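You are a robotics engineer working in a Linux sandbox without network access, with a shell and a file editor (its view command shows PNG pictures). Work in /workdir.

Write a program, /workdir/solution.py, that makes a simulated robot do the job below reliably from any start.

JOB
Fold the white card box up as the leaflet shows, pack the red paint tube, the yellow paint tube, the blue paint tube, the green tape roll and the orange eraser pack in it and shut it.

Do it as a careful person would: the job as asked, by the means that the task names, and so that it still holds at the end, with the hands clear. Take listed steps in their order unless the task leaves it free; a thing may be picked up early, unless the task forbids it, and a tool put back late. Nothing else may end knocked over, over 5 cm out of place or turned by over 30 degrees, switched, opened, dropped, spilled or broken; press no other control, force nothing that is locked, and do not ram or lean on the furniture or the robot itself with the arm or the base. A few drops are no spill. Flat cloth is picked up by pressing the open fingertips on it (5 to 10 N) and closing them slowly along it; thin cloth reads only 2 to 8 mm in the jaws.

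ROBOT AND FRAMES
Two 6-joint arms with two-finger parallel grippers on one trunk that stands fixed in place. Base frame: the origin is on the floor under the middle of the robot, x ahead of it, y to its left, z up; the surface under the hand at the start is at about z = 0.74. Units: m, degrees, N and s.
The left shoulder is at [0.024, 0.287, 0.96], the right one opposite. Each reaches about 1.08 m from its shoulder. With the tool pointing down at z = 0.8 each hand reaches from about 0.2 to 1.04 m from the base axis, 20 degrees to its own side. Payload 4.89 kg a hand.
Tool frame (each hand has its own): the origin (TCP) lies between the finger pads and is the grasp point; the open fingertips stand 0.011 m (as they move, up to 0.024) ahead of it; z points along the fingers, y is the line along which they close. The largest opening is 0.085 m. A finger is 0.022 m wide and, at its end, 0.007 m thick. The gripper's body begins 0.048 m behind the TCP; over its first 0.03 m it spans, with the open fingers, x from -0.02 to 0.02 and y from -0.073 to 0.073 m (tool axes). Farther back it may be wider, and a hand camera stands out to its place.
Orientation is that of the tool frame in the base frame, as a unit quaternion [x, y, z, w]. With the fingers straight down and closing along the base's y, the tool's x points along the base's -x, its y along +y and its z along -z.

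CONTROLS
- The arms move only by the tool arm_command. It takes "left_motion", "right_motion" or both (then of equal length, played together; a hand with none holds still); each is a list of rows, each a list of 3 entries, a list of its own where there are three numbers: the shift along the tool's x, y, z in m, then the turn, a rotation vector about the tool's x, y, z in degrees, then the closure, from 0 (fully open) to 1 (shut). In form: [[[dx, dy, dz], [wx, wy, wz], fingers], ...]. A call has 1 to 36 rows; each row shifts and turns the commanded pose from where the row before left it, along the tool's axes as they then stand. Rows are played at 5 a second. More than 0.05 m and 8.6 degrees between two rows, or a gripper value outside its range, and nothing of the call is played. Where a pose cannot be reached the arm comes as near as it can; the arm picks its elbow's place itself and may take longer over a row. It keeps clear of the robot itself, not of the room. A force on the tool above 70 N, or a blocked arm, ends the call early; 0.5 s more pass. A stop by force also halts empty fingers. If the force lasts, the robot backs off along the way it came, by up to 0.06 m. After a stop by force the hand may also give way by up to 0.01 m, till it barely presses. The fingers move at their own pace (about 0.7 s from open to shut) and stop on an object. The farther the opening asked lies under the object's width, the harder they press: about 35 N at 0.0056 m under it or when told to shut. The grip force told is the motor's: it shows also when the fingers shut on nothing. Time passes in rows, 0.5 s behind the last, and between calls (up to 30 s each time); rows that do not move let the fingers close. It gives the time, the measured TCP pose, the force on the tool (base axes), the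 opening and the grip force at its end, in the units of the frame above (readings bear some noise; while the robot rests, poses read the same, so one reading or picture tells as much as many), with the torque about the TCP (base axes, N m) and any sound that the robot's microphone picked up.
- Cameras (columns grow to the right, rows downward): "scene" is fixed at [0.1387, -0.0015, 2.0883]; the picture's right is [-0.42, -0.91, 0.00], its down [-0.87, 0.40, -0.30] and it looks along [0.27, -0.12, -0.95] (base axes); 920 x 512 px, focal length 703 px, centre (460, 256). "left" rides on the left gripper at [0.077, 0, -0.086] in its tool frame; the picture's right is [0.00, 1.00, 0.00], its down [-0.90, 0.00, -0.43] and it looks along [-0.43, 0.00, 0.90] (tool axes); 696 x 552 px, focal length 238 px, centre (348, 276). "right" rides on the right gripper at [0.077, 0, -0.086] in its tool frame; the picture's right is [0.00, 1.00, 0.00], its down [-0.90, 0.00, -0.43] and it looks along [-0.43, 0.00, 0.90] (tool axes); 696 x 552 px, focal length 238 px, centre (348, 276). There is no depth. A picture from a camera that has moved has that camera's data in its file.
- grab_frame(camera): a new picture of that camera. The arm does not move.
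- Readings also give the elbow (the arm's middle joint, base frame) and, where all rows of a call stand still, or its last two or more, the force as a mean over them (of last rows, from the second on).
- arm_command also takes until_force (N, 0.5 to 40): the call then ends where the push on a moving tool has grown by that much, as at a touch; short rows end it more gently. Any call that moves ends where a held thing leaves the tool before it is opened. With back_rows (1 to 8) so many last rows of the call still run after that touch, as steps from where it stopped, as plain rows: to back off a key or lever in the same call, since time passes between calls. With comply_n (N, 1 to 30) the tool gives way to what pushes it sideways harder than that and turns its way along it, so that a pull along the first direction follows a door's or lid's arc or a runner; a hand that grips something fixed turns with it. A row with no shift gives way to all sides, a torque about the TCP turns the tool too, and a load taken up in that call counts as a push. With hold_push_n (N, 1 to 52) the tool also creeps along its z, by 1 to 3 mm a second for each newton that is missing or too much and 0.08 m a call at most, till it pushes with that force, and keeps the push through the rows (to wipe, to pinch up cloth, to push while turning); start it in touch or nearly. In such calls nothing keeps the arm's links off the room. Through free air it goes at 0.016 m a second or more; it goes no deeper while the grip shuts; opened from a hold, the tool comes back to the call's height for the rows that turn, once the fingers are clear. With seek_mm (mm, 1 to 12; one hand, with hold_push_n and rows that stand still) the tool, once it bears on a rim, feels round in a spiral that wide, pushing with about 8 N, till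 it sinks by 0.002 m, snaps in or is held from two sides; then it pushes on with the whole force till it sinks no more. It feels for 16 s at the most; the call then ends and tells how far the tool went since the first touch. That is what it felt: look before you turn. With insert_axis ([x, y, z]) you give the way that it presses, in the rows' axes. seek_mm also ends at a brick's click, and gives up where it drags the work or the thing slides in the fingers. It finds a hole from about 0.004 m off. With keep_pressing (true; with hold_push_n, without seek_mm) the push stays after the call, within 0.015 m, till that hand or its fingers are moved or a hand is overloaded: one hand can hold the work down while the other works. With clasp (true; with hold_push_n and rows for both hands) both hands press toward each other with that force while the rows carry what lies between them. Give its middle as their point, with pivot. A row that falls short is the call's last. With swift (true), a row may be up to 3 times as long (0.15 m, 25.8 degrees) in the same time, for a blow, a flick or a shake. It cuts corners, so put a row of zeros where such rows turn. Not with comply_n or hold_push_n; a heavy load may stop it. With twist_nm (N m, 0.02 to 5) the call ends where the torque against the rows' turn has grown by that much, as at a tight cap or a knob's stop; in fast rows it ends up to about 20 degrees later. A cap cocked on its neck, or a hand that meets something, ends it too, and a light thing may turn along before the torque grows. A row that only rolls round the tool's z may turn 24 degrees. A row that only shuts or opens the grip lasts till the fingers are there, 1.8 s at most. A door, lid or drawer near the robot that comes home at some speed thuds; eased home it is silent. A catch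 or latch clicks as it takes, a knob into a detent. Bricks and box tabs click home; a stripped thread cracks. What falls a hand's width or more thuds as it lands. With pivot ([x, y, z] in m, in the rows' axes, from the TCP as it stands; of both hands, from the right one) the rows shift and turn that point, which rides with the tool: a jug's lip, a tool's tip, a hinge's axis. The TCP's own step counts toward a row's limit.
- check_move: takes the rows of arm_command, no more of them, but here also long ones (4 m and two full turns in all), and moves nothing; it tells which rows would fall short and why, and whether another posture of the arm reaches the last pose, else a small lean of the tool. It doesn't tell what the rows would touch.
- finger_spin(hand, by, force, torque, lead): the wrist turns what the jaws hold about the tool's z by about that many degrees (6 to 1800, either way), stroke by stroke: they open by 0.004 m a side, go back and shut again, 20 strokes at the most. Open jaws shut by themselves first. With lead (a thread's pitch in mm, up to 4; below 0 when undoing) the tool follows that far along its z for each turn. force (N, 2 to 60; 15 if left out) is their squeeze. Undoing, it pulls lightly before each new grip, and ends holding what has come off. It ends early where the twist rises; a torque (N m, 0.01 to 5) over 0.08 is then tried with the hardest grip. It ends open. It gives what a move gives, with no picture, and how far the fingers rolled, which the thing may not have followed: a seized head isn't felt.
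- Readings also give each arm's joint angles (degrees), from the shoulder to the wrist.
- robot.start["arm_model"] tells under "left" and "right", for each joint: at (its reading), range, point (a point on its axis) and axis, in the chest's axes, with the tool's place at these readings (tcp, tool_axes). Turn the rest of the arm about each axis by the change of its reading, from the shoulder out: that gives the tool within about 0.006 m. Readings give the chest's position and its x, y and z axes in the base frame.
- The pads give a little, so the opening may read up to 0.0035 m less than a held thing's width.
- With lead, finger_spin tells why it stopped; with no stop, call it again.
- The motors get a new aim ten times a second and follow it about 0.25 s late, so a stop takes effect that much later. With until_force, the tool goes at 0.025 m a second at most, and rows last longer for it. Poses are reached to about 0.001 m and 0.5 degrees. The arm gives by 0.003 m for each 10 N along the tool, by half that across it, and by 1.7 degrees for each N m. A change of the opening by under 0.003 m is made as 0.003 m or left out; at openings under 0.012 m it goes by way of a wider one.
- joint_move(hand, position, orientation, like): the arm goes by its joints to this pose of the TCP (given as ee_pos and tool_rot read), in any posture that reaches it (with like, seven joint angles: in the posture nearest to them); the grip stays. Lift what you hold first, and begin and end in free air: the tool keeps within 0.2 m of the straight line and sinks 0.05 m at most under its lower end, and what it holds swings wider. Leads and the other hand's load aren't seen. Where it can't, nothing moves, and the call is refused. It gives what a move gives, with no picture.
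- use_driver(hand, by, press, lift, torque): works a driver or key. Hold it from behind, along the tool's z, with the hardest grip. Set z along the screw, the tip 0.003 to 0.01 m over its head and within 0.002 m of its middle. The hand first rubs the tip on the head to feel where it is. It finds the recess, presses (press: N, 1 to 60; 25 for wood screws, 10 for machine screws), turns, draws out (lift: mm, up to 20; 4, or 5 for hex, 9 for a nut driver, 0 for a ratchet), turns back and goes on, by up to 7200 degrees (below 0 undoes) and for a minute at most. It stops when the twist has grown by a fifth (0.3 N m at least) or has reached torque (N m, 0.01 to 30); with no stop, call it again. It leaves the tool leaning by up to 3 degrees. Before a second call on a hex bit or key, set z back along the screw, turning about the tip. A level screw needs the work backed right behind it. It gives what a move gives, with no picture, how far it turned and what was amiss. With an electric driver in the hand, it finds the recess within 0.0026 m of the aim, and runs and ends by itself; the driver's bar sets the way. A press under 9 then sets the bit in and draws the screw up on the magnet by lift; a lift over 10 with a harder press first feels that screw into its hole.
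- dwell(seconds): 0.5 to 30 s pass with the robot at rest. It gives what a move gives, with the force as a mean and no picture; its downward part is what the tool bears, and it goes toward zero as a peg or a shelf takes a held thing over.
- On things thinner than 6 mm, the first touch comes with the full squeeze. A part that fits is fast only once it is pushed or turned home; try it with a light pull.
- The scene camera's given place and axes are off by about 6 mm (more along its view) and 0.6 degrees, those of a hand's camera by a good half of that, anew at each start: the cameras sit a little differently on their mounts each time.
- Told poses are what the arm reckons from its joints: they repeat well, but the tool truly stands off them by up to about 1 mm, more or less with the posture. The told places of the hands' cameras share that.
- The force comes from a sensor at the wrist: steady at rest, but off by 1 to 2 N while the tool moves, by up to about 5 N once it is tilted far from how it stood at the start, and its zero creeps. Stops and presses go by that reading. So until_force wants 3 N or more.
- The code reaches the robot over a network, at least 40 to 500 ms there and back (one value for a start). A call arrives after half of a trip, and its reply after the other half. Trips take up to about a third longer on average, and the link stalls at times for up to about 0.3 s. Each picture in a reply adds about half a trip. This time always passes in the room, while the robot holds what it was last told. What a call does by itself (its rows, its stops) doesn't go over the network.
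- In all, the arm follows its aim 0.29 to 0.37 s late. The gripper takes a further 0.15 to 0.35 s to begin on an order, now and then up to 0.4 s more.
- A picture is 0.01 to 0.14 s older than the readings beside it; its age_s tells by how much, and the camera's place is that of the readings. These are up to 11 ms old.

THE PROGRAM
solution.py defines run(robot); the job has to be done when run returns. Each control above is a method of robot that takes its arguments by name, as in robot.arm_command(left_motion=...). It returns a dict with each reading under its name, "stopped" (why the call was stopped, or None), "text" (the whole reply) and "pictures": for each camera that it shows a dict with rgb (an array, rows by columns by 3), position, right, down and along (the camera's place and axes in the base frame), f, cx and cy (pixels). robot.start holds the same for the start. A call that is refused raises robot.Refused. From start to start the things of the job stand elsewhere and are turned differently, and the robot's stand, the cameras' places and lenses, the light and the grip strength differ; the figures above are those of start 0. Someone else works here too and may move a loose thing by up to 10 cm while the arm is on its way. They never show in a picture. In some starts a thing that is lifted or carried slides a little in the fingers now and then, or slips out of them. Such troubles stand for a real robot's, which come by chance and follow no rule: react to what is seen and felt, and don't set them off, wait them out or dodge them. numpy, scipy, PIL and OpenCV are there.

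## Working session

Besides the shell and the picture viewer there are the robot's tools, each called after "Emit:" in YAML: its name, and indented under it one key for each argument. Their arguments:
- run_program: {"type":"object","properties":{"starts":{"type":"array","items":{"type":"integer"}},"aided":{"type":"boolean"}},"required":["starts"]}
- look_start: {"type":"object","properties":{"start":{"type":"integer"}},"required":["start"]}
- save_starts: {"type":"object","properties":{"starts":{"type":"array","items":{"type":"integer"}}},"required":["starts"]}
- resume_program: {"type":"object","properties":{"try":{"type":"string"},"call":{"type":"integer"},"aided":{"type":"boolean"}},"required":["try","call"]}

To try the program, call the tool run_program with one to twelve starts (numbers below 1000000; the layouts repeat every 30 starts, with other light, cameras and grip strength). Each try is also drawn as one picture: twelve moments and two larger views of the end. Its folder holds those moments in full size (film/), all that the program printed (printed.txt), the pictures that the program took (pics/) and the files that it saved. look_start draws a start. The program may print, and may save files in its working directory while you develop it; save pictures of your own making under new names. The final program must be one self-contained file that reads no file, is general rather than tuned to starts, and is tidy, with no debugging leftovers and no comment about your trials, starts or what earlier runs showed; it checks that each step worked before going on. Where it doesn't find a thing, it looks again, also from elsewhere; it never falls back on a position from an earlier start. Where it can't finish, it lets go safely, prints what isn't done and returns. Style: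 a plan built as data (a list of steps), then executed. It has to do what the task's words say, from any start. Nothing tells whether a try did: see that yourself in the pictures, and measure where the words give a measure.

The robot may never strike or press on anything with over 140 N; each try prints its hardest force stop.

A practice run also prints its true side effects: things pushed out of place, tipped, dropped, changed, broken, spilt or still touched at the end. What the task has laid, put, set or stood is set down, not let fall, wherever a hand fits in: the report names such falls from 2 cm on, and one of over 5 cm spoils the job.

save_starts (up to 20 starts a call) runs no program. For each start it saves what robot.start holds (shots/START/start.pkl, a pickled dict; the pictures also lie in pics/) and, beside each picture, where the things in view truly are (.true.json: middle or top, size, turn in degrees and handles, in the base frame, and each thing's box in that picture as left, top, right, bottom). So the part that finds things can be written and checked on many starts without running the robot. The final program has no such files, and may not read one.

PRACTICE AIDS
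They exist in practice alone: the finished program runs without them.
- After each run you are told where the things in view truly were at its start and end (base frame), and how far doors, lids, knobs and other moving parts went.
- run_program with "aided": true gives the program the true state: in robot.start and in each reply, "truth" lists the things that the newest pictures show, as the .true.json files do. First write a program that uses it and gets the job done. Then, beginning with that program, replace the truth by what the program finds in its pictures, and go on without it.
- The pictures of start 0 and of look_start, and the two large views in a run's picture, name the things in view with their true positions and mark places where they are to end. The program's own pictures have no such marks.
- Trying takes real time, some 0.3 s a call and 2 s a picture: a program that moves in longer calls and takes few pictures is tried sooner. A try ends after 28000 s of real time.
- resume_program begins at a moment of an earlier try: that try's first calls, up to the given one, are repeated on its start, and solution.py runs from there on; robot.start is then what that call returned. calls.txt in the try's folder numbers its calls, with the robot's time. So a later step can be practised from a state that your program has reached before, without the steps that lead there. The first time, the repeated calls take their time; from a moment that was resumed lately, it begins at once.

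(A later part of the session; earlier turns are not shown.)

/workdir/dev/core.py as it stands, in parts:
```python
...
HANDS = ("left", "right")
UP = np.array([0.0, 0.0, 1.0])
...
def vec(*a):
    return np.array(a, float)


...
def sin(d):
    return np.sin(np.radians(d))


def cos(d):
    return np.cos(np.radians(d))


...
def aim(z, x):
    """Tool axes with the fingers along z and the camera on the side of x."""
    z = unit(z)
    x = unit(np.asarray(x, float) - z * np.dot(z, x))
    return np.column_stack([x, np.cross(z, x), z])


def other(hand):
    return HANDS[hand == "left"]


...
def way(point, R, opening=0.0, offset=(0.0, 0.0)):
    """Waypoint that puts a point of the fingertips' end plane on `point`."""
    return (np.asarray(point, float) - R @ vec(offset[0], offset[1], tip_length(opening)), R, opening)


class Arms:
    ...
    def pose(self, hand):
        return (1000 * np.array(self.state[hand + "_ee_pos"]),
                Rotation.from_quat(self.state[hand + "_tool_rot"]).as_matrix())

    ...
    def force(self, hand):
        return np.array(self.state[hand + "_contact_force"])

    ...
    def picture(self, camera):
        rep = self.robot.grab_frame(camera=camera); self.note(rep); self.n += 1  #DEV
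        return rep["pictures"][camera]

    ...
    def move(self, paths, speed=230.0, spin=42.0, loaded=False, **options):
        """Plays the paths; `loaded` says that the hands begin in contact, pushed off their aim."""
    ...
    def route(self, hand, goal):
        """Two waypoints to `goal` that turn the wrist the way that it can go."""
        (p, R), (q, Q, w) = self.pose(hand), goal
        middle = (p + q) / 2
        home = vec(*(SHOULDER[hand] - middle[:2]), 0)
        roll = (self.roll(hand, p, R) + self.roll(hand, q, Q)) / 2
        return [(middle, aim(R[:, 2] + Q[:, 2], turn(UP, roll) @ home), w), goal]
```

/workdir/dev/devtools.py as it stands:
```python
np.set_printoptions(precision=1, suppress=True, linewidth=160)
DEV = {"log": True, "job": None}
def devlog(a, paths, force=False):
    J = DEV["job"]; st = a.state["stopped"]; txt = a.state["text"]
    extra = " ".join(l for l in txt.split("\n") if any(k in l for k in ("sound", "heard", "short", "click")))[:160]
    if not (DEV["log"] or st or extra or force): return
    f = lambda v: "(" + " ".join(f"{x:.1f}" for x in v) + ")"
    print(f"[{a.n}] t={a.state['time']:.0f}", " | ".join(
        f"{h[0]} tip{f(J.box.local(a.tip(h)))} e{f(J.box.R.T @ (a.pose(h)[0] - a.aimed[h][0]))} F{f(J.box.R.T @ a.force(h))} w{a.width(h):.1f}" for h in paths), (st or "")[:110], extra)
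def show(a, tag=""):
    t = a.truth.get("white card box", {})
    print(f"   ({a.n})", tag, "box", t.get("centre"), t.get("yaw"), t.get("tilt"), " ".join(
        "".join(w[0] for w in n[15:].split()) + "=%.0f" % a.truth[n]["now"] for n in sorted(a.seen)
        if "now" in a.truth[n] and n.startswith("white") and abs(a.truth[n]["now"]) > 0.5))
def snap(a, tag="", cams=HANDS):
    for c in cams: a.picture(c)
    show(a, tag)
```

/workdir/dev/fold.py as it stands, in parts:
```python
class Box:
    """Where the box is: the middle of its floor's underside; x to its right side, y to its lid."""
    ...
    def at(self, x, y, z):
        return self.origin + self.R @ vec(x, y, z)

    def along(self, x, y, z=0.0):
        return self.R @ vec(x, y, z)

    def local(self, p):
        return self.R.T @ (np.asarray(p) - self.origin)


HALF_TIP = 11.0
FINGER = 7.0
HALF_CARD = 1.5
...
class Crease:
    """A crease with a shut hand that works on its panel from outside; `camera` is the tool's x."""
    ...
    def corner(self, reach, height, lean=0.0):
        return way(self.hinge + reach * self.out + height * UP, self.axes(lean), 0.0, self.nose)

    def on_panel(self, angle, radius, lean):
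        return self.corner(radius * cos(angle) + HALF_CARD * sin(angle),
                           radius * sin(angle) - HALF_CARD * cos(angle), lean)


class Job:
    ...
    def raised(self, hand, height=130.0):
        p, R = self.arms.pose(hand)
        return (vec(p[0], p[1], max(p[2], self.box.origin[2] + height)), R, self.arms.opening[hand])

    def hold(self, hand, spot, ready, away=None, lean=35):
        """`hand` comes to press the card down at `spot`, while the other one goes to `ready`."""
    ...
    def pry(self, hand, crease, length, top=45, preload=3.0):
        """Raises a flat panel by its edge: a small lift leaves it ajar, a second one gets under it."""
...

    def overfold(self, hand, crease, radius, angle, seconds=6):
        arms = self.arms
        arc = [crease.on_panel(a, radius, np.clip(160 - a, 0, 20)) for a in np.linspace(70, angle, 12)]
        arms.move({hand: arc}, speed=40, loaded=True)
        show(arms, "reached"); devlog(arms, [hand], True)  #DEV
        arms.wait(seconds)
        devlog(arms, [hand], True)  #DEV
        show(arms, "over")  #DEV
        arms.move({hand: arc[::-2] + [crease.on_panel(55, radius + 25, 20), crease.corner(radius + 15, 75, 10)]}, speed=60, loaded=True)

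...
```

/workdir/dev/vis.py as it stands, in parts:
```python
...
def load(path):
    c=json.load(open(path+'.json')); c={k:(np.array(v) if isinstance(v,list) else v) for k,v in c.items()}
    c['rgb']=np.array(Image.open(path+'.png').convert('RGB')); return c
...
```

```bash
cd /workdir
tail -2 runs/021_start8/calls.txt; python3 - <<'EOF'
import json,glob
for f in glob.glob('shots/8/pics/*scene.true.json'):
    d=json.load(open(f)); d=d if isinstance(d,list) else d.get('things',d)
    print([ (t['name'],t.get('centre'),t.get('size')) for t in d if 'white' not in t['name']])
EOF
cat >> dev/fold.py <<'EOF'

    def flap(self, hinge, out, camera, length, angle, hand, spot, away):
        crease = Crease(self.box.at(*hinge, HALF_CARD), self.box.along(*out), self.box.along(*camera))
        self.hold(other(hand), spot, crease.corner(length + 6, 100), away)
        snap(self.arms)  #DEV
        self.pry(hand, crease, length)
        self.overfold(hand, crease, length - 6, angle)
        show(self.arms, "rest")  #DEV
EOF
cat > dev/e4.py <<'EOF'
def run(robot):
    J=Job(robot); arms=a=J.arms
    box=J.box=Box([534.5,-16.,740.],-93.0)
    a.opening={'left':0.0,'right':0.0}; hand='right'
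    pin=lambda b,z,w: way(b.at(0,-66,z),aim(-UP,b.along(1,0)),w)
    a.move({'left':[J.raised('left'),(vec(500,250,900),a.pose('left')[1],0)],'right':[pin(box,80,25)]*2},loaded=True)
    a.move({hand:[pin(box,15,25)]+[pin(box,15,5)]*5})
    new=Box([440,20,740.],-90)
    a.move({hand:[pin(new,15,5)]},speed=80)
    a.move({hand:[pin(new,15,25)]*4+[pin(new,80,25)]})
    J.box=new
    a.picture('scene'); snap(a,'moved')
    DEV['log']=False
    J.flap((92.3,190),(1,0),(1,0),36.7,166,'right',(-20,180),None)
    J.flap((-92.3,190),(-1,0),(-1,0),36.7,166,'left',(20,180),None)
    J.flap((20,242),(0,1),(1,0),36.5,178,'right',(-35,160),(-1,-0.2))
    snap(a,'end')
EOF
cd dev; cat core.py devtools.py fold.py e4.py > ../solution.py
```

```text
110 195.6 s grab_frame
111 195.8 s grab_frame
[('red paint tube', [0.536, 0.268, 0.75], [0.087, 0.029, 0.019]), ('yellow paint tube', [0.399, 0.303, 0.75], [0.087, 0.029, 0.019]), ('blue paint tube', [0.766, 0.25, 0.75], [0.087, 0.029, 0.019]), ('green tape roll', [0.626, -0.249, 0.749], [0.048, 0.048, 0.018]), ('orange eraser pack', [0.704, -0.205, 0.749], [0.05, 0.036, 0.018]), ('brass post bar', [0.642, 0.412, 0.778], [0.018, 0.054, 0.059]), ('leather washer', [0.585, 0.412, 0.758], [0.018, 0.018, 0.005]), ('leather washer', [0.535, 0.412, 0.758], [0.018, 0.018, 0.005]), ('fittings board', [0.545, 0.412, 0.749], [0.05, 0.26, 0.019]), ('brass thumb nut', [0.485, 0.412, 0.754], [0.016, 0.015, 0.013])]
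```

Emit:
resume_program:
  try: "021_start8"
  call: 109
  aided: true

```text
start 8: the program ran to its end; ended at 302 s after 45 calls; force stops 0; side effects: kit box lid is still touched; picture: runs/022_start8/film.png
truly, at the start (base frame, m): white card box middle [0.532, -0.016, 0.741], turned -93.0 degrees; red paint tube middle [0.536, 0.268, 0.75], turned 150.0 degrees; white card box inside top [0.533, -0.016, 0.743], turned -93.0 degrees; yellow paint tube middle [0.399, 0.303, 0.75], turned -117.0 degrees; blue paint tube middle [0.766, 0.25, 0.75], turned 175.0 degrees; green tape roll middle [0.626, -0.249, 0.749], turned -163.0 degrees; orange eraser pack middle [0.704, -0.205, 0.749], turned 163.0 degrees; brass post bar middle [0.642, 0.412, 0.778], turned -90.0 degrees; leather washer middle [0.585, 0.412, 0.758], turned 90.0 degrees; white card box right lid wing middle [0.707, -0.134, 0.741], turned to 0.0 degrees (shut 90.0, open 0.0); white card box right back ear middle [0.617, -0.14, 0.741], turned to 0.0 degrees (shut 90.0, open 0.0); leather washer middle [0.535, 0.412, 0.758], turned 90.0 degrees; fittings board middle [0.545, 0.412, 0.749], turned -90.0 degrees; white card box left back ear middle [0.629, 0.098, 0.741], turned to 0.0 degrees (shut 90.0, open 0.0); brass thumb nut middle [0.485, 0.412, 0.754], turned 90.0 degrees; white card box left side middle [0.538, 0.103, 0.741], turned to 0.0 degrees (shut 90.0, open 0.0)
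truly, at the end (base frame, m): white card box middle [0.441, 0.02, 0.742], turned -90.0 degrees; white card box inside top [0.443, 0.02, 0.743], turned -90.0 degrees; yellow paint tube middle [0.399, 0.303, 0.75], turned -117.0 degrees; blue paint tube middle [0.766, 0.25, 0.75], turned 175.0 degrees; green tape roll middle [0.626, -0.249, 0.749], turned -163.0 degrees; orange eraser pack middle [0.704, -0.205, 0.749], turned 163.0 degrees; white card box lid middle [0.619, 0.019, 0.741], turned to 0.0 degrees (shut 90.0, open 0.0); white card box left lid wing middle [0.623, 0.109, 0.758], turned to 96.5 degrees (shut 90.0, open 0.0); white card box back wall middle [0.533, 0.02, 0.741], turned to -0.0 degrees (shut 90.0, open 0.0); white card box left back ear middle [0.505, 0.091, 0.764], turned to 94.2 degrees (shut 90.0, open 0.0); white card box lid flap middle [0.701, 0.018, 0.741], turned to 0.0 degrees (shut 90.0, open 0.0); white card box right lid wing middle [0.621, -0.071, 0.758], turned to 96.1 degrees (shut 90.0, open 0.0); white card box right back ear middle [0.504, -0.051, 0.764], turned to 95.3 degrees (shut 90.0, open 0.0); white card box left side middle [0.442, 0.117, 0.764], turned to 90.5 degrees (shut 90.0, open 0.0); white card box right side middle [0.44, -0.076, 0.764], turned to 90.6 degrees (shut 90.0, open 0.0); white card box inner wall middle [0.379, 0.021, 0.765], turned to 94.3 degrees (shut 90.0, open 0.0)
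truly, parts that move: white card box right lid wing turns from 90 (shut) to 0 (open) degrees: 0 at the start, 0 to 162.8 on the way, 96.1 at the end; white card box right back ear turns from 90 (shut) to 0 (open) degrees: 0 at the start, 0 to 95.4 on the way, 95.3 at the end; white card box left back ear turns from 90 (shut) to 0 (open) degrees: 0 at the start, 0 to 94.3 on the way, 94.2 at the end; white card box left side turns from 90 (shut) to 0 (open) degrees: 0 at the start, 0 to 90.5 on the way, 90.5 at the end; white card box wall top turns from 90 (shut) to 0 (open) degrees: 70 at the start, 70 to 85.1 on the way, 84.7 at the end; white card box inner wall turns from 90 (shut) to 0 (open) degrees: 106.8 at the start, 94.2 to 109.4 on the way, 94.3 at the end; white card box front wall turns from 90 (shut) to 0 (open) degrees: 89.6 at the start, 89.4 to 90 on the way, 89.4 at the end; white card box right front ear turns from 90 (shut) to 0 (open) degrees: 89.6 at the start, 89.6 to 89.6 on the way, 89.6 at the end
-27.8 -162.1 14.8) e(-0.3 -0.0 -0.1) F(0.6 0.2 -0.9) w9.5  
[4] t=205 r tip(-27.5 -162.4 80.4) e(0.0 -0.3 0.4) F(0.3 0.1 -0.5) w25.5  
   (7) moved box [0.44, 0.021, 0.742] -90.0 0 fw=89 iw=94 lbe=94 ls=90 rbe=95 rs=91 wt=85
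   (12)  box [0.44, 0.02, 0.742] -90.0 0 lbe=94 ls=90 rbe=95 rs=91
   (14) first box [0.44, 0.021, 0.742] -90.0 0 lbe=94 ls=90 rbe=95 rlw=11 rs=91
   (15) ajar box [0.44, 0.021, 0.742] -90.0 0 lbe=94 ls=90 rbe=95 rlw=1 rs=91
   (16) second box [0.441, 0.021, 0.742] -90.0 0 lbe=94 ls=90 rbe=95 rlw=41 rs=91
   (17) reached box [0.441, 0.021, 0.742] -90.0 0 lbe=94 ls=90 rbe=95 rlw=162 rs=91
[17] t=225 r tip(74.4 190.3 12.2) e(0.5 0.3 1.8) F(3.4 0.1 2.2) w0.0  
[18] t=232 r tip(73.9 190.3 11.8) e(0.0 0.3 1.4) F(2.2 0.9 2.2) w0.0  
   (18) over box [0.441, 0.021, 0.742] -90.0 0 lbe=94 ls=90 rbe=95 rlw=163 rs=91
   (19) rest box [0.441, 0.021, 0.742] -90.0 0 lbe=94 ls=90 rbe=95 rlw=96 rs=91
   (24)  box [0.441, 0.021, 0.742] -90.0 0 lbe=94 ls=90 rbe=95 rlw=96 rs=91
   (26) first box [0.441, 0.02, 0.742] -90.0 0 lbe=94 llw=12 ls=90 rbe=95 rlw=96 rs=91
   (27) ajar box [0.441, 0.02, 0.742] -90.0 0 lbe=94 llw=1 ls=90 rbe=95 rlw=96 rs=91
   (28) second box [0.441, 0.02, 0.742] -90.0 0 lbe=94 llw=41 ls=90 rbe=95 rlw=96 rs=91
   (29) reached box [0.441, 0.02, 0.742] -90.0 0 lbe=94 llw=163 ls=90 rbe=95 rlw=96 rs=91
[29] t=257 l tip(-74.7 190.5 11.7) e(-0.9 0.5 1.3) F(-3.2 0.4 2.3) w0.0  
[30] t=264 l tip(-74.3 190.5 11.4) e(-0.6 0.4 1.0) F(-2.4 1.5 1.6) w0.0  
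   (30) over box [0.441, 0.02, 0.742] -90.0 0 lbe=94 llw=163 ls=90 rbe=95 rlw=96 rs=91
   (31) rest box [0.441, 0.02, 0.742] -90.0 0 lbe=94 llw=96 ls=90 rbe=95 rlw=96 rs=91
   (36)  box [0.441, 0.02, 0.742] -90.0 0 lbe=94 llw=96 ls=90 rbe=95 rlw=96 rs=91
   (38) first box [0.441, 0.02, 0.742] -90.0 0 lbe=94 llw=96 ls=90 rbe=95 rlw=96 rs=91
   (39) ajar box [0.441, 0.02, 0.742] -90.0 0 lbe=94 llw=96 ls=90 rbe=95 rlw=96 rs=91
   (40) second box [0.441, 0.02, 0.742] -90.0 0 lbe=94 llw=96 ls=90 rbe=95 rlw=96 rs=91
   (41) reached box [0.441, 0.02, 0.742] -90.0 0 lbe=94 llw=96 ls=90 rbe=95 rlw=96 rs=91
[41] t=291 r tip(20.2 218.7 2.9) e(0.2 -0.1 -1.2) F(0.7 -0.0 0.5) w0.0  
[42] t=297 r tip(20.2 218.5 2.9) e(0.2 -0.2 -1.2) F(0.5 0.2 0.7) w0.0  
   (42) over box [0.441, 0.02, 0.742] -90.0 0 lbe=94 llw=96 ls=90 rbe=95 rlw=96 rs=91
   (43) rest box [0.441, 0.02, 0.742] -90.0 0 lbe=94 llw=96 ls=90 rbe=95 rlw=96 rs=91
   (45) end box [0.441, 0.02, 0.742] -90.0 0 lbe=94 llw=96 ls=90 rbe=95 rlw=96 rs=91
```

```bash
cd /workdir; cat > dev/e4.py <<'EOF'
def run(robot):
    J=Job(robot); arms=a=J.arms
    box=J.box=Box([441,20,740.],-90)
    a.opening={'left':0.0,'right':0.0}; hand='right'
    cr = Crease(box.at(20,242, HALF_CARD), box.along(0,1), box.along(1,0))
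    a.picture('right')
    a.move({hand:[cr.corner(44,60),cr.corner(44,6)]})
    a.move({hand:[cr.corner(44,-2)]},speed=15)
    for r in (39,37,35,33,31):
        a.move({hand:[cr.corner(r,-2)]},speed=15,loaded=True); devlog(a,['left'])
    snap(a)
    for h in (0,2,4,6):
        a.move({hand:[cr.corner(31,h,h*1.5)]},speed=15,loaded=True); show(a)
EOF
cd dev; cat core.py devtools.py fold.py e4.py > ../solution.py
```

```text
(no output)
```

Emit:
resume_program:
  try: "022_start8"
  call: 143
  aided: true

```text
start 8: the program ran to its end; ended at 288 s after 14 calls; force stops 0; side effects: kit box lid is still touched; kit box flap is still touched; picture: runs/023_start8/film.png
truly, at the start (base frame, m): white card box middle [0.532, -0.016, 0.741], turned -93.0 degrees; red paint tube middle [0.536, 0.268, 0.75], turned 150.0 degrees; white card box inside top [0.533, -0.016, 0.743], turned -93.0 degrees; yellow paint tube middle [0.399, 0.303, 0.75], turned -117.0 degrees; blue paint tube middle [0.766, 0.25, 0.75], turned 175.0 degrees; green tape roll middle [0.626, -0.249, 0.749], turned -163.0 degrees; orange eraser pack middle [0.704, -0.205, 0.749], turned 163.0 degrees; brass post bar middle [0.642, 0.412, 0.778], turned -90.0 degrees; leather washer middle [0.585, 0.412, 0.758], turned 90.0 degrees; white card box right lid wing middle [0.707, -0.134, 0.741], turned to 0.0 degrees (shut 90.0, open 0.0); white card box right back ear middle [0.617, -0.14, 0.741], turned to 0.0 degrees (shut 90.0, open 0.0); leather washer middle [0.535, 0.412, 0.758], turned 90.0 degrees; fittings board middle [0.545, 0.412, 0.749], turned -90.0 degrees; white card box left back ear middle [0.629, 0.098, 0.741], turned to 0.0 degrees (shut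 90.0, open 0.0); brass thumb nut middle [0.485, 0.412, 0.754], turned 90.0 degrees; white card box left side middle [0.538, 0.103, 0.741], turned to 0.0 degrees (shut 90.0, open 0.0)
truly, at the end (base frame, m): white card box middle [0.441, 0.021, 0.742], turned -90.0 degrees; white card box inside top [0.443, 0.02, 0.743], turned -90.0 degrees; yellow paint tube middle [0.399, 0.303, 0.75], turned -117.0 degrees; blue paint tube middle [0.766, 0.25, 0.75], turned 175.0 degrees; green tape roll middle [0.626, -0.249, 0.749], turned -163.0 degrees; orange eraser pack middle [0.704, -0.205, 0.749], turned 163.0 degrees; white card box lid flap middle [0.701, 0.018, 0.745], turned to 10.8 degrees (shut 90.0, open 0.0); white card box lid middle [0.619, 0.019, 0.741], turned to 0.0 degrees (shut 90.0, open 0.0); white card box left lid wing middle [0.623, 0.109, 0.758], turned to 96.5 degrees (shut 90.0, open 0.0); white card box back wall middle [0.533, 0.02, 0.741], turned to -0.0 degrees (shut 90.0, open 0.0); white card box left back ear middle [0.505, 0.091, 0.764], turned to 94.2 degrees (shut 90.0, open 0.0); white card box right lid wing middle [0.621, -0.071, 0.758], turned to 96.2 degrees (shut 90.0, open 0.0); white card box right back ear middle [0.504, -0.051, 0.764], turned to 95.3 degrees (shut 90.0, open 0.0); white card box left side middle [0.442, 0.117, 0.764], turned to 90.5 degrees (shut 90.0, open 0.0); white card box right side middle [0.44, -0.076, 0.764], turned to 90.6 degrees (shut 90.0, open 0.0); white card box inner wall middle [0.379, 0.021, 0.765], turned to 94.3 degrees (shut 90.0, open 0.0)
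truly, parts that move: white card box right lid wing turns from 90 (shut) to 0 (open) degrees: 0 at the start, 0 to 162.8 on the way, 96.2 at the end; white card box right back ear turns from 90 (shut) to 0 (open) degrees: 0 at the start, 0 to 95.4 on the way, 95.3 at the end; white card box left back ear turns from 90 (shut) to 0 (open) degrees: 0 at the start, 0 to 94.3 on the way, 94.2 at the end; white card box left side turns from 90 (shut) to 0 (open) degrees: 0 at the start, 0 to 90.5 on the way, 90.5 at the end; white card box wall top turns from 90 (shut) to 0 (open) degrees: 84.9 at the start, 84.7 to 85.1 on the way, 84.7 at the end; white card box inner wall turns from 90 (shut) to 0 (open) degrees: 94.2 at the start, 94.2 to 95.5 on the way, 94.3 at the end; white card box front wall turns from 90 (shut) to 0 (open) degrees: 89.4 at the start, 89.4 to 89.5 on the way, 89.4 at the end; white card box back wall turns from 90 (shut) to 0 (open) degrees: 0 at the start, 0 to 0.1 on the way, -0 at the end
[2] t=278 r tip(20.1 292.1 7.6) e(0.1 -0.8 0.1) F(0.4 -0.3 0.0) w0.0  
[3] t=280 r tip(20.2 293.3 -0.1) e(0.2 0.4 0.4) F(-0.0 -0.7 1.3) w0.0  
[4] t=281 r tip(20.4 288.6 -0.1) e(0.4 0.6 0.4) F(0.6 1.5 1.6) w0.0  
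[4] t=281 l tip(-25.8 161.2 9.0) e(0.0 0.0 0.0) F(-0.1 -4.3 19.7) w0.0  
[5] t=282 r tip(20.0 287.1 0.0) e(0.0 1.1 0.5) F(0.6 1.7 1.7) w0.0  
[5] t=282 l tip(-25.8 161.2 9.0) e(0.0 0.0 0.0) F(-0.1 -4.4 19.9) w0.0  
[6] t=282 r tip(20.3 285.3 -0.1) e(0.3 1.2 0.4) F(-0.2 2.3 1.3) w0.0  
[6] t=282 l tip(-25.8 161.2 9.0) e(0.0 0.0 0.0) F(-0.5 -4.4 19.9) w0.0  
[7] t=283 r tip(20.4 284.5 -0.1) e(0.5 2.3 0.4) F(-1.2 6.4 0.3) w0.0  
[7] t=283 l tip(-25.8 161.2 9.0) e(0.0 0.0 0.0) F(-0.1 -4.3 20.1) w0.0  
[8] t=284 r tip(20.7 283.8 0.0) e(0.8 3.5 0.5) F(-0.2 9.1 -0.5) w0.0  
[8] t=284 l tip(-25.7 161.0 9.1) e(-0.0 -0.2 0.0) F(-0.3 -5.2 20.3) w0.0  
   (10)  box [0.441, 0.02, 0.742] -90.0 0 lbe=94 llw=96 ls=90 rbe=95 rlw=96 rs=91
[11] t=286 r tip(20.9 283.8 1.8) e(1.0 3.5 0.3) F(0.3 9.2 -1.2) w0.0  
   (11)  box [0.441, 0.02, 0.742] -90.0 0 lbe=94 llw=96 ls=90 lf=3 rbe=95 rlw=96 rs=91
[12] t=286 r tip(21.1 283.1 3.2) e(1.0 3.0 0.1) F(1.5 9.0 -1.5) w0.0  
   (12)  box [0.441, 0.02, 0.742] -90.0 0 lbe=94 llw=96 ls=90 lf=6 rbe=95 rlw=96 rs=91
[13] t=287 r tip(21.1 282.8 4.4) e(1.0 2.5 -0.3) F(2.0 8.4 -1.2) w0.0  
   (13)  box [0.441, 0.02, 0.742] -90.0 0 lbe=94 llw=96 ls=90 lf=8 rbe=95 rlw=96 rs=91
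[14] t=288 r tip(21.1 282.6 6.2) e(1.0 2.4 -0.2) F(0.8 8.2 -2.1) w0.0  
   (14)  box [0.441, 0.021, 0.742] -90.0 0 lbe=94 llw=96 ls=90 lf=11 rbe=95 rlw=96 rs=91
```

```bash
cd /workdir
python3 - <<'EOF'
s=open('dev/fold.py').read()
a=s.index('    def pry'); b=s.index('    def overfold')
s=s[:a]+'''    def feel_edge(self, hand, crease, length):
        """Slides a fingertip along the table against the panel's edge and moves the hinge to suit."""
        arms = self.arms
        arms.move({hand: [crease.corner(length + 7, 60), crease.corner(length + 7, 5)]})
        path = [crease.corner(length + 6, -2)]
        for reach in length - np.arange(3.5, 13, 3):
            arms.move({hand: path + [crease.corner(reach, -2)]}, speed=20, loaded=not path)
            path = []
            if arms.force(hand) @ crease.out > 5:
                crease.hinge = crease.hinge + crease.out * (crease.out @ (arms.pose(hand)[0] - crease.corner(length, -2)[0]))
                return
        raise RuntimeError("no edge")

    def pry(self, hand, crease, length, top=45, preload=3.5):
        """Raises a flat panel by its edge: a small lift leaves it ajar, a second one gets under it."""
        arms = self.arms
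        self.feel_edge(hand, crease, length)
        print("hinge", self.box.local(crease.hinge))  #DEV
        radius = length - preload
        engage = [crease.corner(length + 3, -2), crease.corner(radius, -2)]
        first = np.degrees(9.0 / length)
        arc = [crease.on_panel(a, radius, a) for a in np.linspace(0, first, 5)[1:]]
        arms.move({hand: engage[1:] + arc}, speed=20, loaded=True)
        show(arms, "first")  #DEV
        arms.move({hand: arc[-2::-1] + [crease.corner(length + 3, 1)]}, speed=25, loaded=True)
        show(arms, "ajar")  #DEV
        arc = [crease.on_panel(a, radius, min(a, 20)) for a in np.arange(3, top + 1, 3)]
        arms.move({hand: engage + arc}, speed=25)
        show(arms, "second")  #DEV

'''+s[b:]
s=s.replace("FINGER = 7.0","FINGER = 6.7")
open('dev/fold.py','w').write(s)
EOF
cat > dev/e4.py <<'EOF'
def run(robot):
    J=Job(robot); arms=a=J.arms
    box=J.box=Box([441,20,740.],-90)
    a.opening={'left':0.0,'right':0.0}; hand='right'
    cr = Crease(box.at(20,242, HALF_CARD), box.along(0,1), box.along(1,0))
    a.picture('right'); DEV['log']=False
    J.pry(hand,cr,36.0); J.overfold(hand,cr,30,178); show(a,'rest')
    # left pinches front wall, leaning to its side
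    R=aim(box.along(sin(45),0,-cos(45)), box.along(1,0))
    pin=lambda d,w: way(box.at(-45,-66,20)-d*R[:,2],R,w)
    cr = Crease(box.at(20,69, HALF_CARD), box.along(0,1), box.along(1,0))
    a.move({h:[J.raised(h)] for h in HANDS},loaded=True)
    a.move({'left':a.route('left',pin(90,25)),'right':a.route('right',cr.corner(182,100))})
    DEV['log']=True
    a.move({'left':[pin(0,25)]+[pin(0,4)]*5})
    snap(a,'pinched'); a.picture('scene')
    J.pry(hand,cr,174.5,top=15)
    for an,r in ((25,165),(35,160),(45,155),(60,150),(75,150),(90,150)):
        a.move({hand:[cr.on_panel(an,r,20)]},speed=60,loaded=True); show(a,an)
    snap(a,'up',('left','right','scene'))
EOF
cd dev; cat core.py devtools.py fold.py e4.py > ../solution.py
```

```text
(no output)
```

Emit:
resume_program:
  try: "022_start8"
  call: 143
  aided: true

```text
start 8: the program crashed; ended at 316 s after 20 calls; force stops 0; side effects: kit box front is still touched; kit box inner is still touched; kit box lid is still touched; kit box flap is still touched; picture: runs/024_start8/film.png
truly, at the start (base frame, m): white card box middle [0.532, -0.016, 0.741], turned -93.0 degrees; red paint tube middle [0.536, 0.268, 0.75], turned 150.0 degrees; white card box inside top [0.533, -0.016, 0.743], turned -93.0 degrees; yellow paint tube middle [0.399, 0.303, 0.75], turned -117.0 degrees; blue paint tube middle [0.766, 0.25, 0.75], turned 175.0 degrees; green tape roll middle [0.626, -0.249, 0.749], turned -163.0 degrees; orange eraser pack middle [0.704, -0.205, 0.749], turned 163.0 degrees; brass post bar middle [0.642, 0.412, 0.778], turned -90.0 degrees; leather washer middle [0.585, 0.412, 0.758], turned 90.0 degrees; white card box right lid wing middle [0.707, -0.134,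 0.741], turned to 0.0 degrees (shut 90.0, open 0.0); white card box right back ear middle [0.617, -0.14, 0.741], turned to 0.0 degrees (shut 90.0, open 0.0); leather washer middle [0.535, 0.412, 0.758], turned 90.0 degrees; fittings board middle [0.545, 0.412, 0.749], turned -90.0 degrees; white card box left back ear middle [0.629, 0.098, 0.741], turned to 0.0 degrees (shut 90.0, open 0.0); brass thumb nut middle [0.485, 0.412, 0.754], turned 90.0 degrees; white card box left side middle [0.538, 0.103, 0.741], turned to 0.0 degrees (shut 90.0, open 0.0)
truly, at the end (base frame, m): white card box middle [0.44, 0.022, 0.742], turned -90.0 degrees; red paint tube middle [0.536, 0.268, 0.75], turned 150.0 degrees; white card box inside top [0.441, 0.022, 0.743], turned -90.0 degrees; yellow paint tube middle [0.399, 0.303, 0.75], turned -117.0 degrees; blue paint tube middle [0.766, 0.25, 0.75], turned 175.0 degrees; green tape roll middle [0.626, -0.249, 0.749], turned -163.0 degrees; orange eraser pack middle [0.704, -0.205, 0.749], turned 163.0 degrees; white card box lid flap middle [0.7, 0.022, 0.741], turned to 0.0 degrees (shut 90.0, open 0.0); white card box wall top middle [0.374, 0.022, 0.787], turned to 85.0 degrees (shut 90.0, open 0.0); white card box inner wall middle [0.377, 0.022, 0.765], turned to 95.6 degrees (shut 90.0, open 0.0); white card box front wall middle [0.37, 0.022, 0.764], turned to 89.8 degrees (shut 90.0, open 0.0); white card box lid middle [0.618, 0.022, 0.741], turned to -0.0 degrees (shut 90.0, open 0.0); white card box left side middle [0.44, 0.119, 0.764], turned to 90.5 degrees (shut 90.0, open 0.0); white card box right lid wing middle [0.621, -0.068, 0.758], turned to 96.1 degrees (shut 90.0, open 0.0); white card box left lid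 wing middle [0.621, 0.112, 0.758], turned to 96.5 degrees (shut 90.0, open 0.0); white card box left back ear middle [0.503, 0.093, 0.764], turned to 94.2 degrees (shut 90.0, open 0.0)
truly, parts that move: white card box right lid wing turns from 90 (shut) to 0 (open) degrees: 0 at the start, 0 to 96.2 on the way, 96.1 at the end; white card box right back ear turns from 90 (shut) to 0 (open) degrees: 0 at the start, 0 to 95.3 on the way, 95.3 at the end; white card box left back ear turns from 90 (shut) to 0 (open) degrees: 0 at the start, 0 to 94.2 on the way, 94.2 at the end; white card box left side turns from 90 (shut) to 0 (open) degrees: 0 at the start, 0 to 90.5 on the way, 90.5 at the end; white card box lid turns from 90 (shut) to 0 (open) degrees: 0 at the start, 0 to 0 on the way, -0 at the end; white card box left lid wing turns from 90 (shut) to 0 (open) degrees: 96.5 at the start, 96.5 to 96.5 on the way, 96.5 at the end; white card box back wall turns from 90 (shut) to 0 (open) degrees: -0 at the start, -0 to 0.1 on the way, 0.1 at the end; white card box lid flap turns from 90 (shut) to 0 (open) degrees: 0 at the start, 0 to 12 on the way, 0 at the end
hinge [ 20.  241.1   1.5]
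   (4) first box [0.441, 0.021, 0.742] -91.0 0 iw=94 lbe=94 llw=96 ls=90 lf=12 rbe=95 rlw=96 rs=91
   (5) ajar box [0.441, 0.021, 0.742] -91.0 0 iw=94 lbe=94 llw=96 ls=90 rbe=95 rlw=96 rs=91
   (6) second box [0.441, 0.021, 0.742] -91.0 0 iw=94 lbe=94 llw=96 ls=90 rbe=95 rlw=96 rs=91
   (7) reached box [0.441, 0.021, 0.742] -91.0 0 iw=94 lbe=94 llw=96 ls=90 rbe=95 rlw=96 rs=91
[7] t=291 r tip(19.5 217.8 4.3) e(-0.4 -0.1 0.3) F(0.2 -0.0 -0.1) w0.0  
[8] t=298 r tip(19.5 217.8 4.4) e(-0.4 -0.1 0.4) F(0.2 -0.1 -0.3) w0.0  
   (8) over box [0.441, 0.021, 0.742] -91.0 0 iw=94 lbe=94 llw=96 ls=90 rbe=95 rlw=96 rs=91
   (9) rest box [0.441, 0.021, 0.742] -91.0 0 iw=94 lbe=94 llw=96 ls=90 rbe=95 rlw=96 rs=91
[12] t=310 l tip(-45.1 -66.7 19.2) e(-0.2 -0.6 -0.8) F(-0.3 -0.1 1.5) w9.5  
   (14) pinched box [0.44, 0.022, 0.742] -90.0 0 fw=90 iw=96 lbe=94 ls=90 rlw=96 rs=91 wt=85
[16] t=311 r tip(19.9 256.9 6.0) e(0.0 -0.3 -0.5) F(0.8 -0.1 0.3) w0.0  
[17] t=313 r tip(20.0 248.7 2.8) e(0.0 1.8 3.3) F(0.4 2.6 4.0) w0.0  
[18] t=314 r tip(19.9 244.8 2.9) e(-0.1 1.0 3.4) F(0.9 3.0 4.7) w0.0  
[19] t=315 r tip(19.8 242.7 2.7) e(-0.2 1.8 3.2) F(0.7 3.3 4.9) w0.0  
[20] t=316 r tip(20.0 239.8 3.0) e(0.0 1.9 3.5) F(0.2 3.3 4.8) w0.0  
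Traceback (most recent call last):
  File "solution.py", line 371, in run
    J.pry(hand,cr,174.5,top=15)
    ~~~~~^^^^^^^^^^^^^^^^^^^^^^
  File "solution.py", line 246, in pry
    self.feel_edge(hand, crease, length)
    ~~~~~~~~~~~~~~^^^^^^^^^^^^^^^^^^^^^^
  File "solution.py", line 241, in feel_edge
    raise RuntimeError("no edge")
RuntimeError: no edge
```

```bash
cd /workdir; python3 - <<'EOF'
s=open('dev/fold.py').read()
a=s.index('        radius = length - preload'); b=s.index('    def overfold')
s=s[:a]+'''        radius = length - preload
        first = np.degrees(12.5 / length)
        engage = [crease.corner(radius, -2)] * 2
        arc = [crease.on_panel(a, radius, a) for a in np.linspace(0, first, 7)[1:]]
        arms.move({hand: engage + arc}, speed=20, loaded=True)
        show(arms, "first"); devlog(arms, [hand], True)  #DEV
        arms.move({hand: [crease.on_panel(first, length + 4, first), crease.corner(length + 5, 1)]}, speed=30, loaded=True)
        show(arms, "ajar")  #DEV
        arc = [crease.on_panel(a, radius, min(a, 20)) for a in np.arange(3, top + 1, 3)]
        arms.move({hand: [crease.corner(length + 3, -2)] + engage + engage + arc}, speed=25)
        show(arms, "second"); devlog(arms, [hand], True)  #DEV

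'''+s[b:]
open('dev/fold.py','w').write(s)
EOF
cd dev; cat core.py devtools.py fold.py e4.py > ../solution.py
```

```text
(no output)
```

Emit:
resume_program:
  try: "022_start8"
  call: 143
  aided: true

```text
start 8: the program crashed; ended at 315 s after 20 calls; force stops 0; side effects: kit box front is still touched; kit box inner is still touched; kit box lid is still touched; kit box flap is still touched; picture: runs/025_start8/film.png
truly, at the start (base frame, m): white card box middle [0.532, -0.016, 0.741], turned -93.0 degrees; red paint tube middle [0.536, 0.268, 0.75], turned 150.0 degrees; white card box inside top [0.533, -0.016, 0.743], turned -93.0 degrees; yellow paint tube middle [0.399, 0.303, 0.75], turned -117.0 degrees; blue paint tube middle [0.766, 0.25, 0.75], turned 175.0 degrees; green tape roll middle [0.626, -0.249, 0.749], turned -163.0 degrees; orange eraser pack middle [0.704, -0.205, 0.749], turned 163.0 degrees; brass post bar middle [0.642, 0.412, 0.778], turned -90.0 degrees; leather washer middle [0.585, 0.412, 0.758], turned 90.0 degrees; white card box right lid wing middle [0.707, -0.134, 0.741], turned to 0.0 degrees (shut 90.0, open 0.0); white card box right back ear middle [0.617, -0.14, 0.741], turned to 0.0 degrees (shut 90.0, open 0.0); leather washer middle [0.535, 0.412, 0.758], turned 90.0 degrees; fittings board middle [0.545, 0.412, 0.749], turned -90.0 degrees; white card box left back ear middle [0.629, 0.098, 0.741], turned to 0.0 degrees (shut 90.0, open 0.0); brass thumb nut middle [0.485, 0.412, 0.754], turned 90.0 degrees; white card box left side middle [0.538, 0.103, 0.741], turned to 0.0 degrees (shut 90.0, open 0.0)
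truly, at the end (base frame, m): white card box middle [0.439, 0.022, 0.742], turned -90.0 degrees; red paint tube middle [0.536, 0.268, 0.75], turned 150.0 degrees; white card box inside top [0.441, 0.022, 0.743], turned -90.0 degrees; yellow paint tube middle [0.399, 0.303, 0.75], turned -117.0 degrees; blue paint tube middle [0.766, 0.25, 0.75], turned 175.0 degrees; green tape roll middle [0.626, -0.249, 0.749], turned -163.0 degrees; orange eraser pack middle [0.704, -0.205, 0.749], turned 163.0 degrees; white card box lid flap middle [0.7, 0.02, 0.741], turned to 0.0 degrees (shut 90.0, open 0.0); white card box wall top middle [0.373, 0.022, 0.787], turned to 85.0 degrees (shut 90.0, open 0.0); white card box inner wall middle [0.377, 0.022, 0.765], turned to 95.5 degrees (shut 90.0, open 0.0); white card box front wall middle [0.37, 0.022, 0.765], turned to 89.6 degrees (shut 90.0, open 0.0); white card box lid middle [0.618, 0.021, 0.741], turned to -0.0 degrees (shut 90.0, open 0.0); white card box left side middle [0.44, 0.118, 0.764], turned to 90.5 degrees (shut 90.0, open 0.0); white card box right lid wing middle [0.62, -0.069, 0.758], turned to 96.1 degrees (shut 90.0, open 0.0); white card box left lid wing middle [0.621, 0.111, 0.758], turned to 96.5 degrees (shut 90.0, open 0.0); white card box left back ear middle [0.504, 0.092, 0.764], turned to 94.2 degrees (shut 90.0, open 0.0)
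truly, parts that move: white card box right lid wing turns from 90 (shut) to 0 (open) degrees: 0 at the start, 0 to 96.2 on the way, 96.1 at the end; white card box right back ear turns from 90 (shut) to 0 (open) degrees: 0 at the start, 0 to 95.3 on the way, 95.3 at the end; white card box left back ear turns from 90 (shut) to 0 (open) degrees: 0 at the start, 0 to 94.2 on the way, 94.2 at the end; white card box left side turns from 90 (shut) to 0 (open) degrees: 0 at the start, 0 to 90.5 on the way, 90.5 at the end; white card box lid turns from 90 (shut) to 0 (open) degrees: 0 at the start, 0 to 0 on the way, -0 at the end; white card box left lid wing turns from 90 (shut) to 0 (open) degrees: 96.5 at the start, 96.5 to 96.5 on the way, 96.5 at the end; white card box back wall turns from 90 (shut) to 0 (open) degrees: -0 at the start, -0 to -0 on the way, -0 at the end; white card box lid flap turns from 90 (shut) to 0 (open) degrees: 0 at the start, 0 to 0.1 on the way, 0 at the end
hinge [ 20.  241.7   1.5]
   (4) first box [0.441, 0.02, 0.742] -90.0 0 iw=94 lbe=94 llw=96 ls=90 rbe=95 rlw=96 rs=91
[4] t=282 r tip(19.9 279.5 9.4) e(-0.1 0.4 0.6) F(0.4 0.3 -0.6) w0.0  
   (5) ajar box [0.441, 0.02, 0.742] -90.0 0 iw=94 lbe=94 llw=96 ls=90 rbe=95 rlw=96 rs=91
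   (6) second box [0.441, 0.021, 0.742] -91.0 0 iw=94 lbe=94 llw=96 ls=90 rbe=95 rlw=96 rs=91
[6] t=289 r tip(19.8 272.2 21.3) e(-0.3 0.1 0.2) F(0.4 0.3 -0.4) w0.0  
   (7) reached box [0.441, 0.021, 0.742] -91.0 0 iw=94 lbe=94 llw=96 ls=90 rbe=95 rlw=96 rs=91
[7] t=292 r tip(20.5 217.9 3.6) e(0.5 -0.6 -0.4) F(0.5 -0.0 0.1) w0.0  
[8] t=299 r tip(20.5 218.0 3.5) e(0.5 -0.5 -0.5) F(0.4 -0.0 0.4) w0.0  
   (8) over box [0.441, 0.021, 0.742] -91.0 0 iw=94 lbe=94 llw=96 ls=90 rbe=95 rlw=96 rs=91
   (9) rest box [0.441, 0.021, 0.742] -91.0 0 iw=94 lbe=94 llw=96 ls=90 rbe=95 rlw=96 rs=91
[12] t=309 l tip(-45.8 -66.8 20.0) e(-0.8 -0.7 0.0) F(0.0 0.1 0.9) w9.5  
   (14) pinched box [0.44, 0.021, 0.742] -90.0 0 fw=90 iw=96 lbe=94 lfe=90 ls=90 rlw=96 rs=91 wt=85
[16] t=310 r tip(19.6 257.3 6.6) e(-0.3 0.2 0.1) F(1.0 0.3 0.2) w0.0  
[17] t=312 r tip(19.2 249.0 2.8) e(-0.9 2.1 3.3) F(1.2 3.6 6.0) w0.0  
[18] t=313 r tip(19.4 246.3 2.7) e(-0.7 2.4 3.2) F(1.0 3.8 5.7) w0.0  
[19] t=314 r tip(19.5 243.2 2.8) e(-0.5 2.3 3.3) F(0.5 4.1 6.3) w0.0  
[20] t=315 r tip(19.7 240.1 3.0) e(-0.3 2.2 3.5) F(0.3 4.0 6.3) w0.0  
Traceback (most recent call last):
  File "solution.py", line 371, in run
    J.pry(hand,cr,174.5,top=15)
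    ~~~~~^^^^^^^^^^^^^^^^^^^^^^
  File "solution.py", line 246, in pry
    self.feel_edge(hand, crease, length)
    ~~~~~~~~~~~~~~^^^^^^^^^^^^^^^^^^^^^^
  File "solution.py", line 241, in feel_edge
    raise RuntimeError("no edge")
RuntimeError: no edge
```

```bash
cd /workdir; cat > dev/e5.py <<'EOF'
def run(robot):
    J=Job(robot); arms=a=J.arms
    box=J.box=Box([441,20,740.],-90)
    a.opening={'left':0.0,'right':0.0}; hand='right'
    DEV['log']=False; length=36.0
    for cam,trials in (((1,0),((3.5,0),(3.5,10),(5.5,0))),((0,-1),((1.5,0),(2.5,0),(3.5,0),(5,0)))):
        cr = Crease(box.at(30,242, HALF_CARD), box.along(0,1), box.along(*cam))
        a.move({hand:a.route(hand,cr.corner(43,70))})
        a.picture('right')
        for pre,l0 in trials:
            J.feel_edge(hand,cr,length)
            radius=length-pre
            a.move({hand:[cr.corner(radius,-2,l0)]*3},speed=20,loaded=True)
            F=a.force(hand)@cr.out
            arc = [cr.on_panel(x, radius, x+l0) for x in np.linspace(0, 20, 7)[1:]]
            a.move({hand:arc},speed=20,loaded=True)
            up=a.truth['white card box lid flap']['now']; F2=box.R.T@a.force(hand)
            a.move({hand: [cr.on_panel(20, length + 4, 20), cr.corner(length + 8, 20)]}, speed=30, loaded=True)
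            aj=a.truth['white card box lid flap']['now']
            a.move({hand:[cr.corner(24,20),cr.corner(24,-2)]+[cr.corner(24,-2)]*5+[cr.corner(24,30)]},speed=60)
            print(cam,pre,l0,'hinge %.1f F %.1f up %.1f ajar %.1f flat %.1f'%(box.local(cr.hinge)[1],F,up,aj,a.truth['white card box lid flap']['now']),F2)
EOF
cd dev; cat core.py devtools.py fold.py e5.py > ../solution.py
```

```text
(no output)
```

Emit:
resume_program:
  try: "022_start8"
  call: 143
  aided: true

```text
start 8: the program ran to its end; ended at 360 s after 46 calls; force stops 0; side effects: kit box lid is still touched; picture: runs/026_start8/film.png
truly, at the start (base frame, m): white card box middle [0.532, -0.016, 0.741], turned -93.0 degrees; red paint tube middle [0.536, 0.268, 0.75], turned 150.0 degrees; white card box inside top [0.533, -0.016, 0.743], turned -93.0 degrees; yellow paint tube middle [0.399, 0.303, 0.75], turned -117.0 degrees; blue paint tube middle [0.766, 0.25, 0.75], turned 175.0 degrees; green tape roll middle [0.626, -0.249, 0.749], turned -163.0 degrees; orange eraser pack middle [0.704, -0.205, 0.749], turned 163.0 degrees; brass post bar middle [0.642, 0.412, 0.778], turned -90.0 degrees; leather washer middle [0.585, 0.412, 0.758], turned 90.0 degrees; white card box right lid wing middle [0.707, -0.134, 0.741], turned to 0.0 degrees (shut 90.0, open 0.0); white card box right back ear middle [0.617, -0.14, 0.741], turned to 0.0 degrees (shut 90.0, open 0.0); leather washer middle [0.535, 0.412, 0.758], turned 90.0 degrees; fittings board middle [0.545, 0.412, 0.749], turned -90.0 degrees; white card box left back ear middle [0.629, 0.098, 0.741], turned to 0.0 degrees (shut 90.0, open 0.0); brass thumb nut middle [0.485, 0.412, 0.754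], turned 90.0 degrees; white card box left side middle [0.538, 0.103, 0.741], turned to 0.0 degrees (shut 90.0, open 0.0)
truly, at the end (base frame, m): white card box middle [0.438, 0.027, 0.742], turned -93.0 degrees; white card box inside top [0.439, 0.027, 0.743], turned -93.0 degrees; yellow paint tube middle [0.399, 0.303, 0.75], turned -117.0 degrees; blue paint tube middle [0.766, 0.25, 0.75], turned 175.0 degrees; green tape roll middle [0.626, -0.249, 0.749], turned -163.0 degrees; orange eraser pack middle [0.704, -0.205, 0.749], turned 163.0 degrees; white card box lid middle [0.616, 0.018, 0.741], turned to 0.0 degrees (shut 90.0, open 0.0); white card box left lid wing middle [0.623, 0.108, 0.758], turned to 96.5 degrees (shut 90.0, open 0.0); white card box lid flap middle [0.698, 0.014, 0.741], turned to 0.0 degrees (shut 90.0, open 0.0); white card box back wall middle [0.529, 0.022, 0.741], turned to -0.0 degrees (shut 90.0, open 0.0); white card box left back ear middle [0.505, 0.095, 0.764], turned to 94.2 degrees (shut 90.0, open 0.0); white card box right lid wing middle [0.614, -0.072, 0.758], turned to 96.1 degrees (shut 90.0, open 0.0); white card box right back ear middle [0.497, -0.047, 0.764], turned to 95.3 degrees (shut 90.0, open 0.0); white card box left side middle [0.443, 0.123, 0.764], turned to 90.5 degrees (shut 90.0, open 0.0); white card box right side middle [0.433, -0.069, 0.764], turned to 90.6 degrees (shut 90.0, open 0.0); white card box inner wall middle [0.376, 0.03, 0.765], turned to 94.3 degrees (shut 90.0, open 0.0)
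truly, parts that move: white card box right lid wing turns from 90 (shut) to 0 (open) degrees: 0 at the start, 0 to 96.2 on the way, 96.1 at the end; white card box right back ear turns from 90 (shut) to 0 (open) degrees: 0 at the start, 0 to 95.3 on the way, 95.3 at the end; white card box left back ear turns from 90 (shut) to 0 (open) degrees: 0 at the start, 0 to 94.2 on the way, 94.2 at the end; white card box left side turns from 90 (shut) to 0 (open) degrees: 0 at the start, 0 to 90.5 on the way, 90.5 at the end; white card box lid turns from 90 (shut) to 0 (open) degrees: 0 at the start, 0 to 0 on the way, 0 at the end; white card box left lid wing turns from 90 (shut) to 0 (open) degrees: 96.5 at the start, 96.5 to 96.5 on the way, 96.5 at the end; white card box back wall turns from 90 (shut) to 0 (open) degrees: -0 at the start, -0 to -0 on the way, -0 at the end; white card box lid flap turns from 90 (shut) to 0 (open) degrees: 0 at the start, 0 to 14.7 on the way, 0 at the end
(1, 0) 3.5 0 hinge 241.2 F 9.2 up 0.0 ajar 0.0 flat 0.0 [ 0.   0.1 -0.4]
(1, 0) 3.5 10 hinge 240.4 F 8.1 up 0.0 ajar 0.0 flat 0.0 [0.  0.4 0.1]
(1, 0) 5.5 0 hinge 240.0 F 12.3 up 13.8 ajar 0.0 flat 0.0 [ 0.5  9.  -1.9]
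(0, -1) 1.5 0 hinge 240.1 F 6.3 up 0.8 ajar 0.8 flat 0.0 [ 0.1 -0.  -0.2]
(0, -1) 2.5 0 hinge 239.7 F 9.1 up 0.0 ajar 0.0 flat 0.0 [ 0.   0.4 -0.6]
(0, -1) 3.5 0 hinge 239.3 F 9.5 up 13.3 ajar 0.0 flat 0.0 [-0.2  8.4 -2.2]
(0, -1) 5 0 hinge 238.8 F 12.7 up 14.7 ajar 0.1 flat 0.0 [ 1.1 10.5 -2.2]
```

```bash
cd /workdir
cat > dev/e5.py <<'EOF'
def run(robot):
    J=Job(robot); arms=a=J.arms
    box=J.box=Box([441,20,740.],-90)
    a.opening={'left':0.0,'right':0.0}; hand='right'
    DEV['log']=False; length=36.0
    p,R=a.pose('left'); a.move({'left':[(p-5*UP,R,0)]},speed=20,loaded=True); devlog(a,['left'],True)
    cr = Crease(box.at(30,242, HALF_CARD), box.along(0,1), box.along(0,-1))
    a.move({hand:a.route(hand,cr.corner(43,70))})
    a.picture('right')
    J.pry(hand,cr,36.0); J.overfold(hand,cr,30,178); show(a,'rest')
    R=aim(box.along(sin(45),0,-cos(45)), box.along(1,0))
    pin=lambda d,w: way(box.at(-45,-66,20)-d*R[:,2],R,w)
    cr = Crease(box.at(20,69, HALF_CARD), box.along(0,1), box.along(0,-1))
    a.move({h:[J.raised(h)] for h in HANDS},loaded=True)
    a.move({'left':a.route('left',pin(90,25)),'right':a.route('right',cr.corner(182,100))})
    a.move({'left':[pin(0,25)]+[pin(0,4)]*5})
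    snap(a,'pinched'); a.picture('scene')
    DEV['log']=True
    J.pry(hand,cr,174.5,top=15,preload=3,first=12)
    for an,r in ((25,165),(35,160),(45,155),(60,150),(75,150),(90,150)):
        a.move({hand:[cr.on_panel(an,r,20)]},speed=60,loaded=True); show(a,an)
    snap(a,'up',('left','right','scene'))
EOF
python3 - <<'EOF'
s=open('dev/fold.py').read()
s=s.replace("def pry(self, hand, crease, length, top=45, preload=3.5):","def pry(self, hand, crease, length, top=45, preload=6.5, first=28):")
s=s.replace("        first = np.degrees(12.5 / length)\n","")
s=s.replace("arc = [crease.on_panel(a, radius, a) for a in np.linspace(0, first, 7)[1:]]","arc = [crease.on_panel(a, radius, a / 3) for a in np.linspace(0, first, 7)[1:]]")
s=s.replace("[crease.on_panel(first, length + 4, first), crease.corner(length + 5, 1)]","[crease.on_panel(first, length + 4, first / 3), crease.corner(length + 5, 1)]")
s=s.replace('''        arc = [crease.on_panel(a, radius, min(a, 20)) for a in np.arange(3, top + 1, 3)]
''','''        radius = length - 4
        engage = [crease.corner(radius, -2)]
        arc = [crease.on_panel(a, radius, min(a, 20)) for a in np.arange(3, top + 1, 3)]
''')
open('dev/fold.py','w').write(s)
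EOF
cd dev; cat core.py devtools.py fold.py e5.py > ../solution.py
```

```text
(no output)
```

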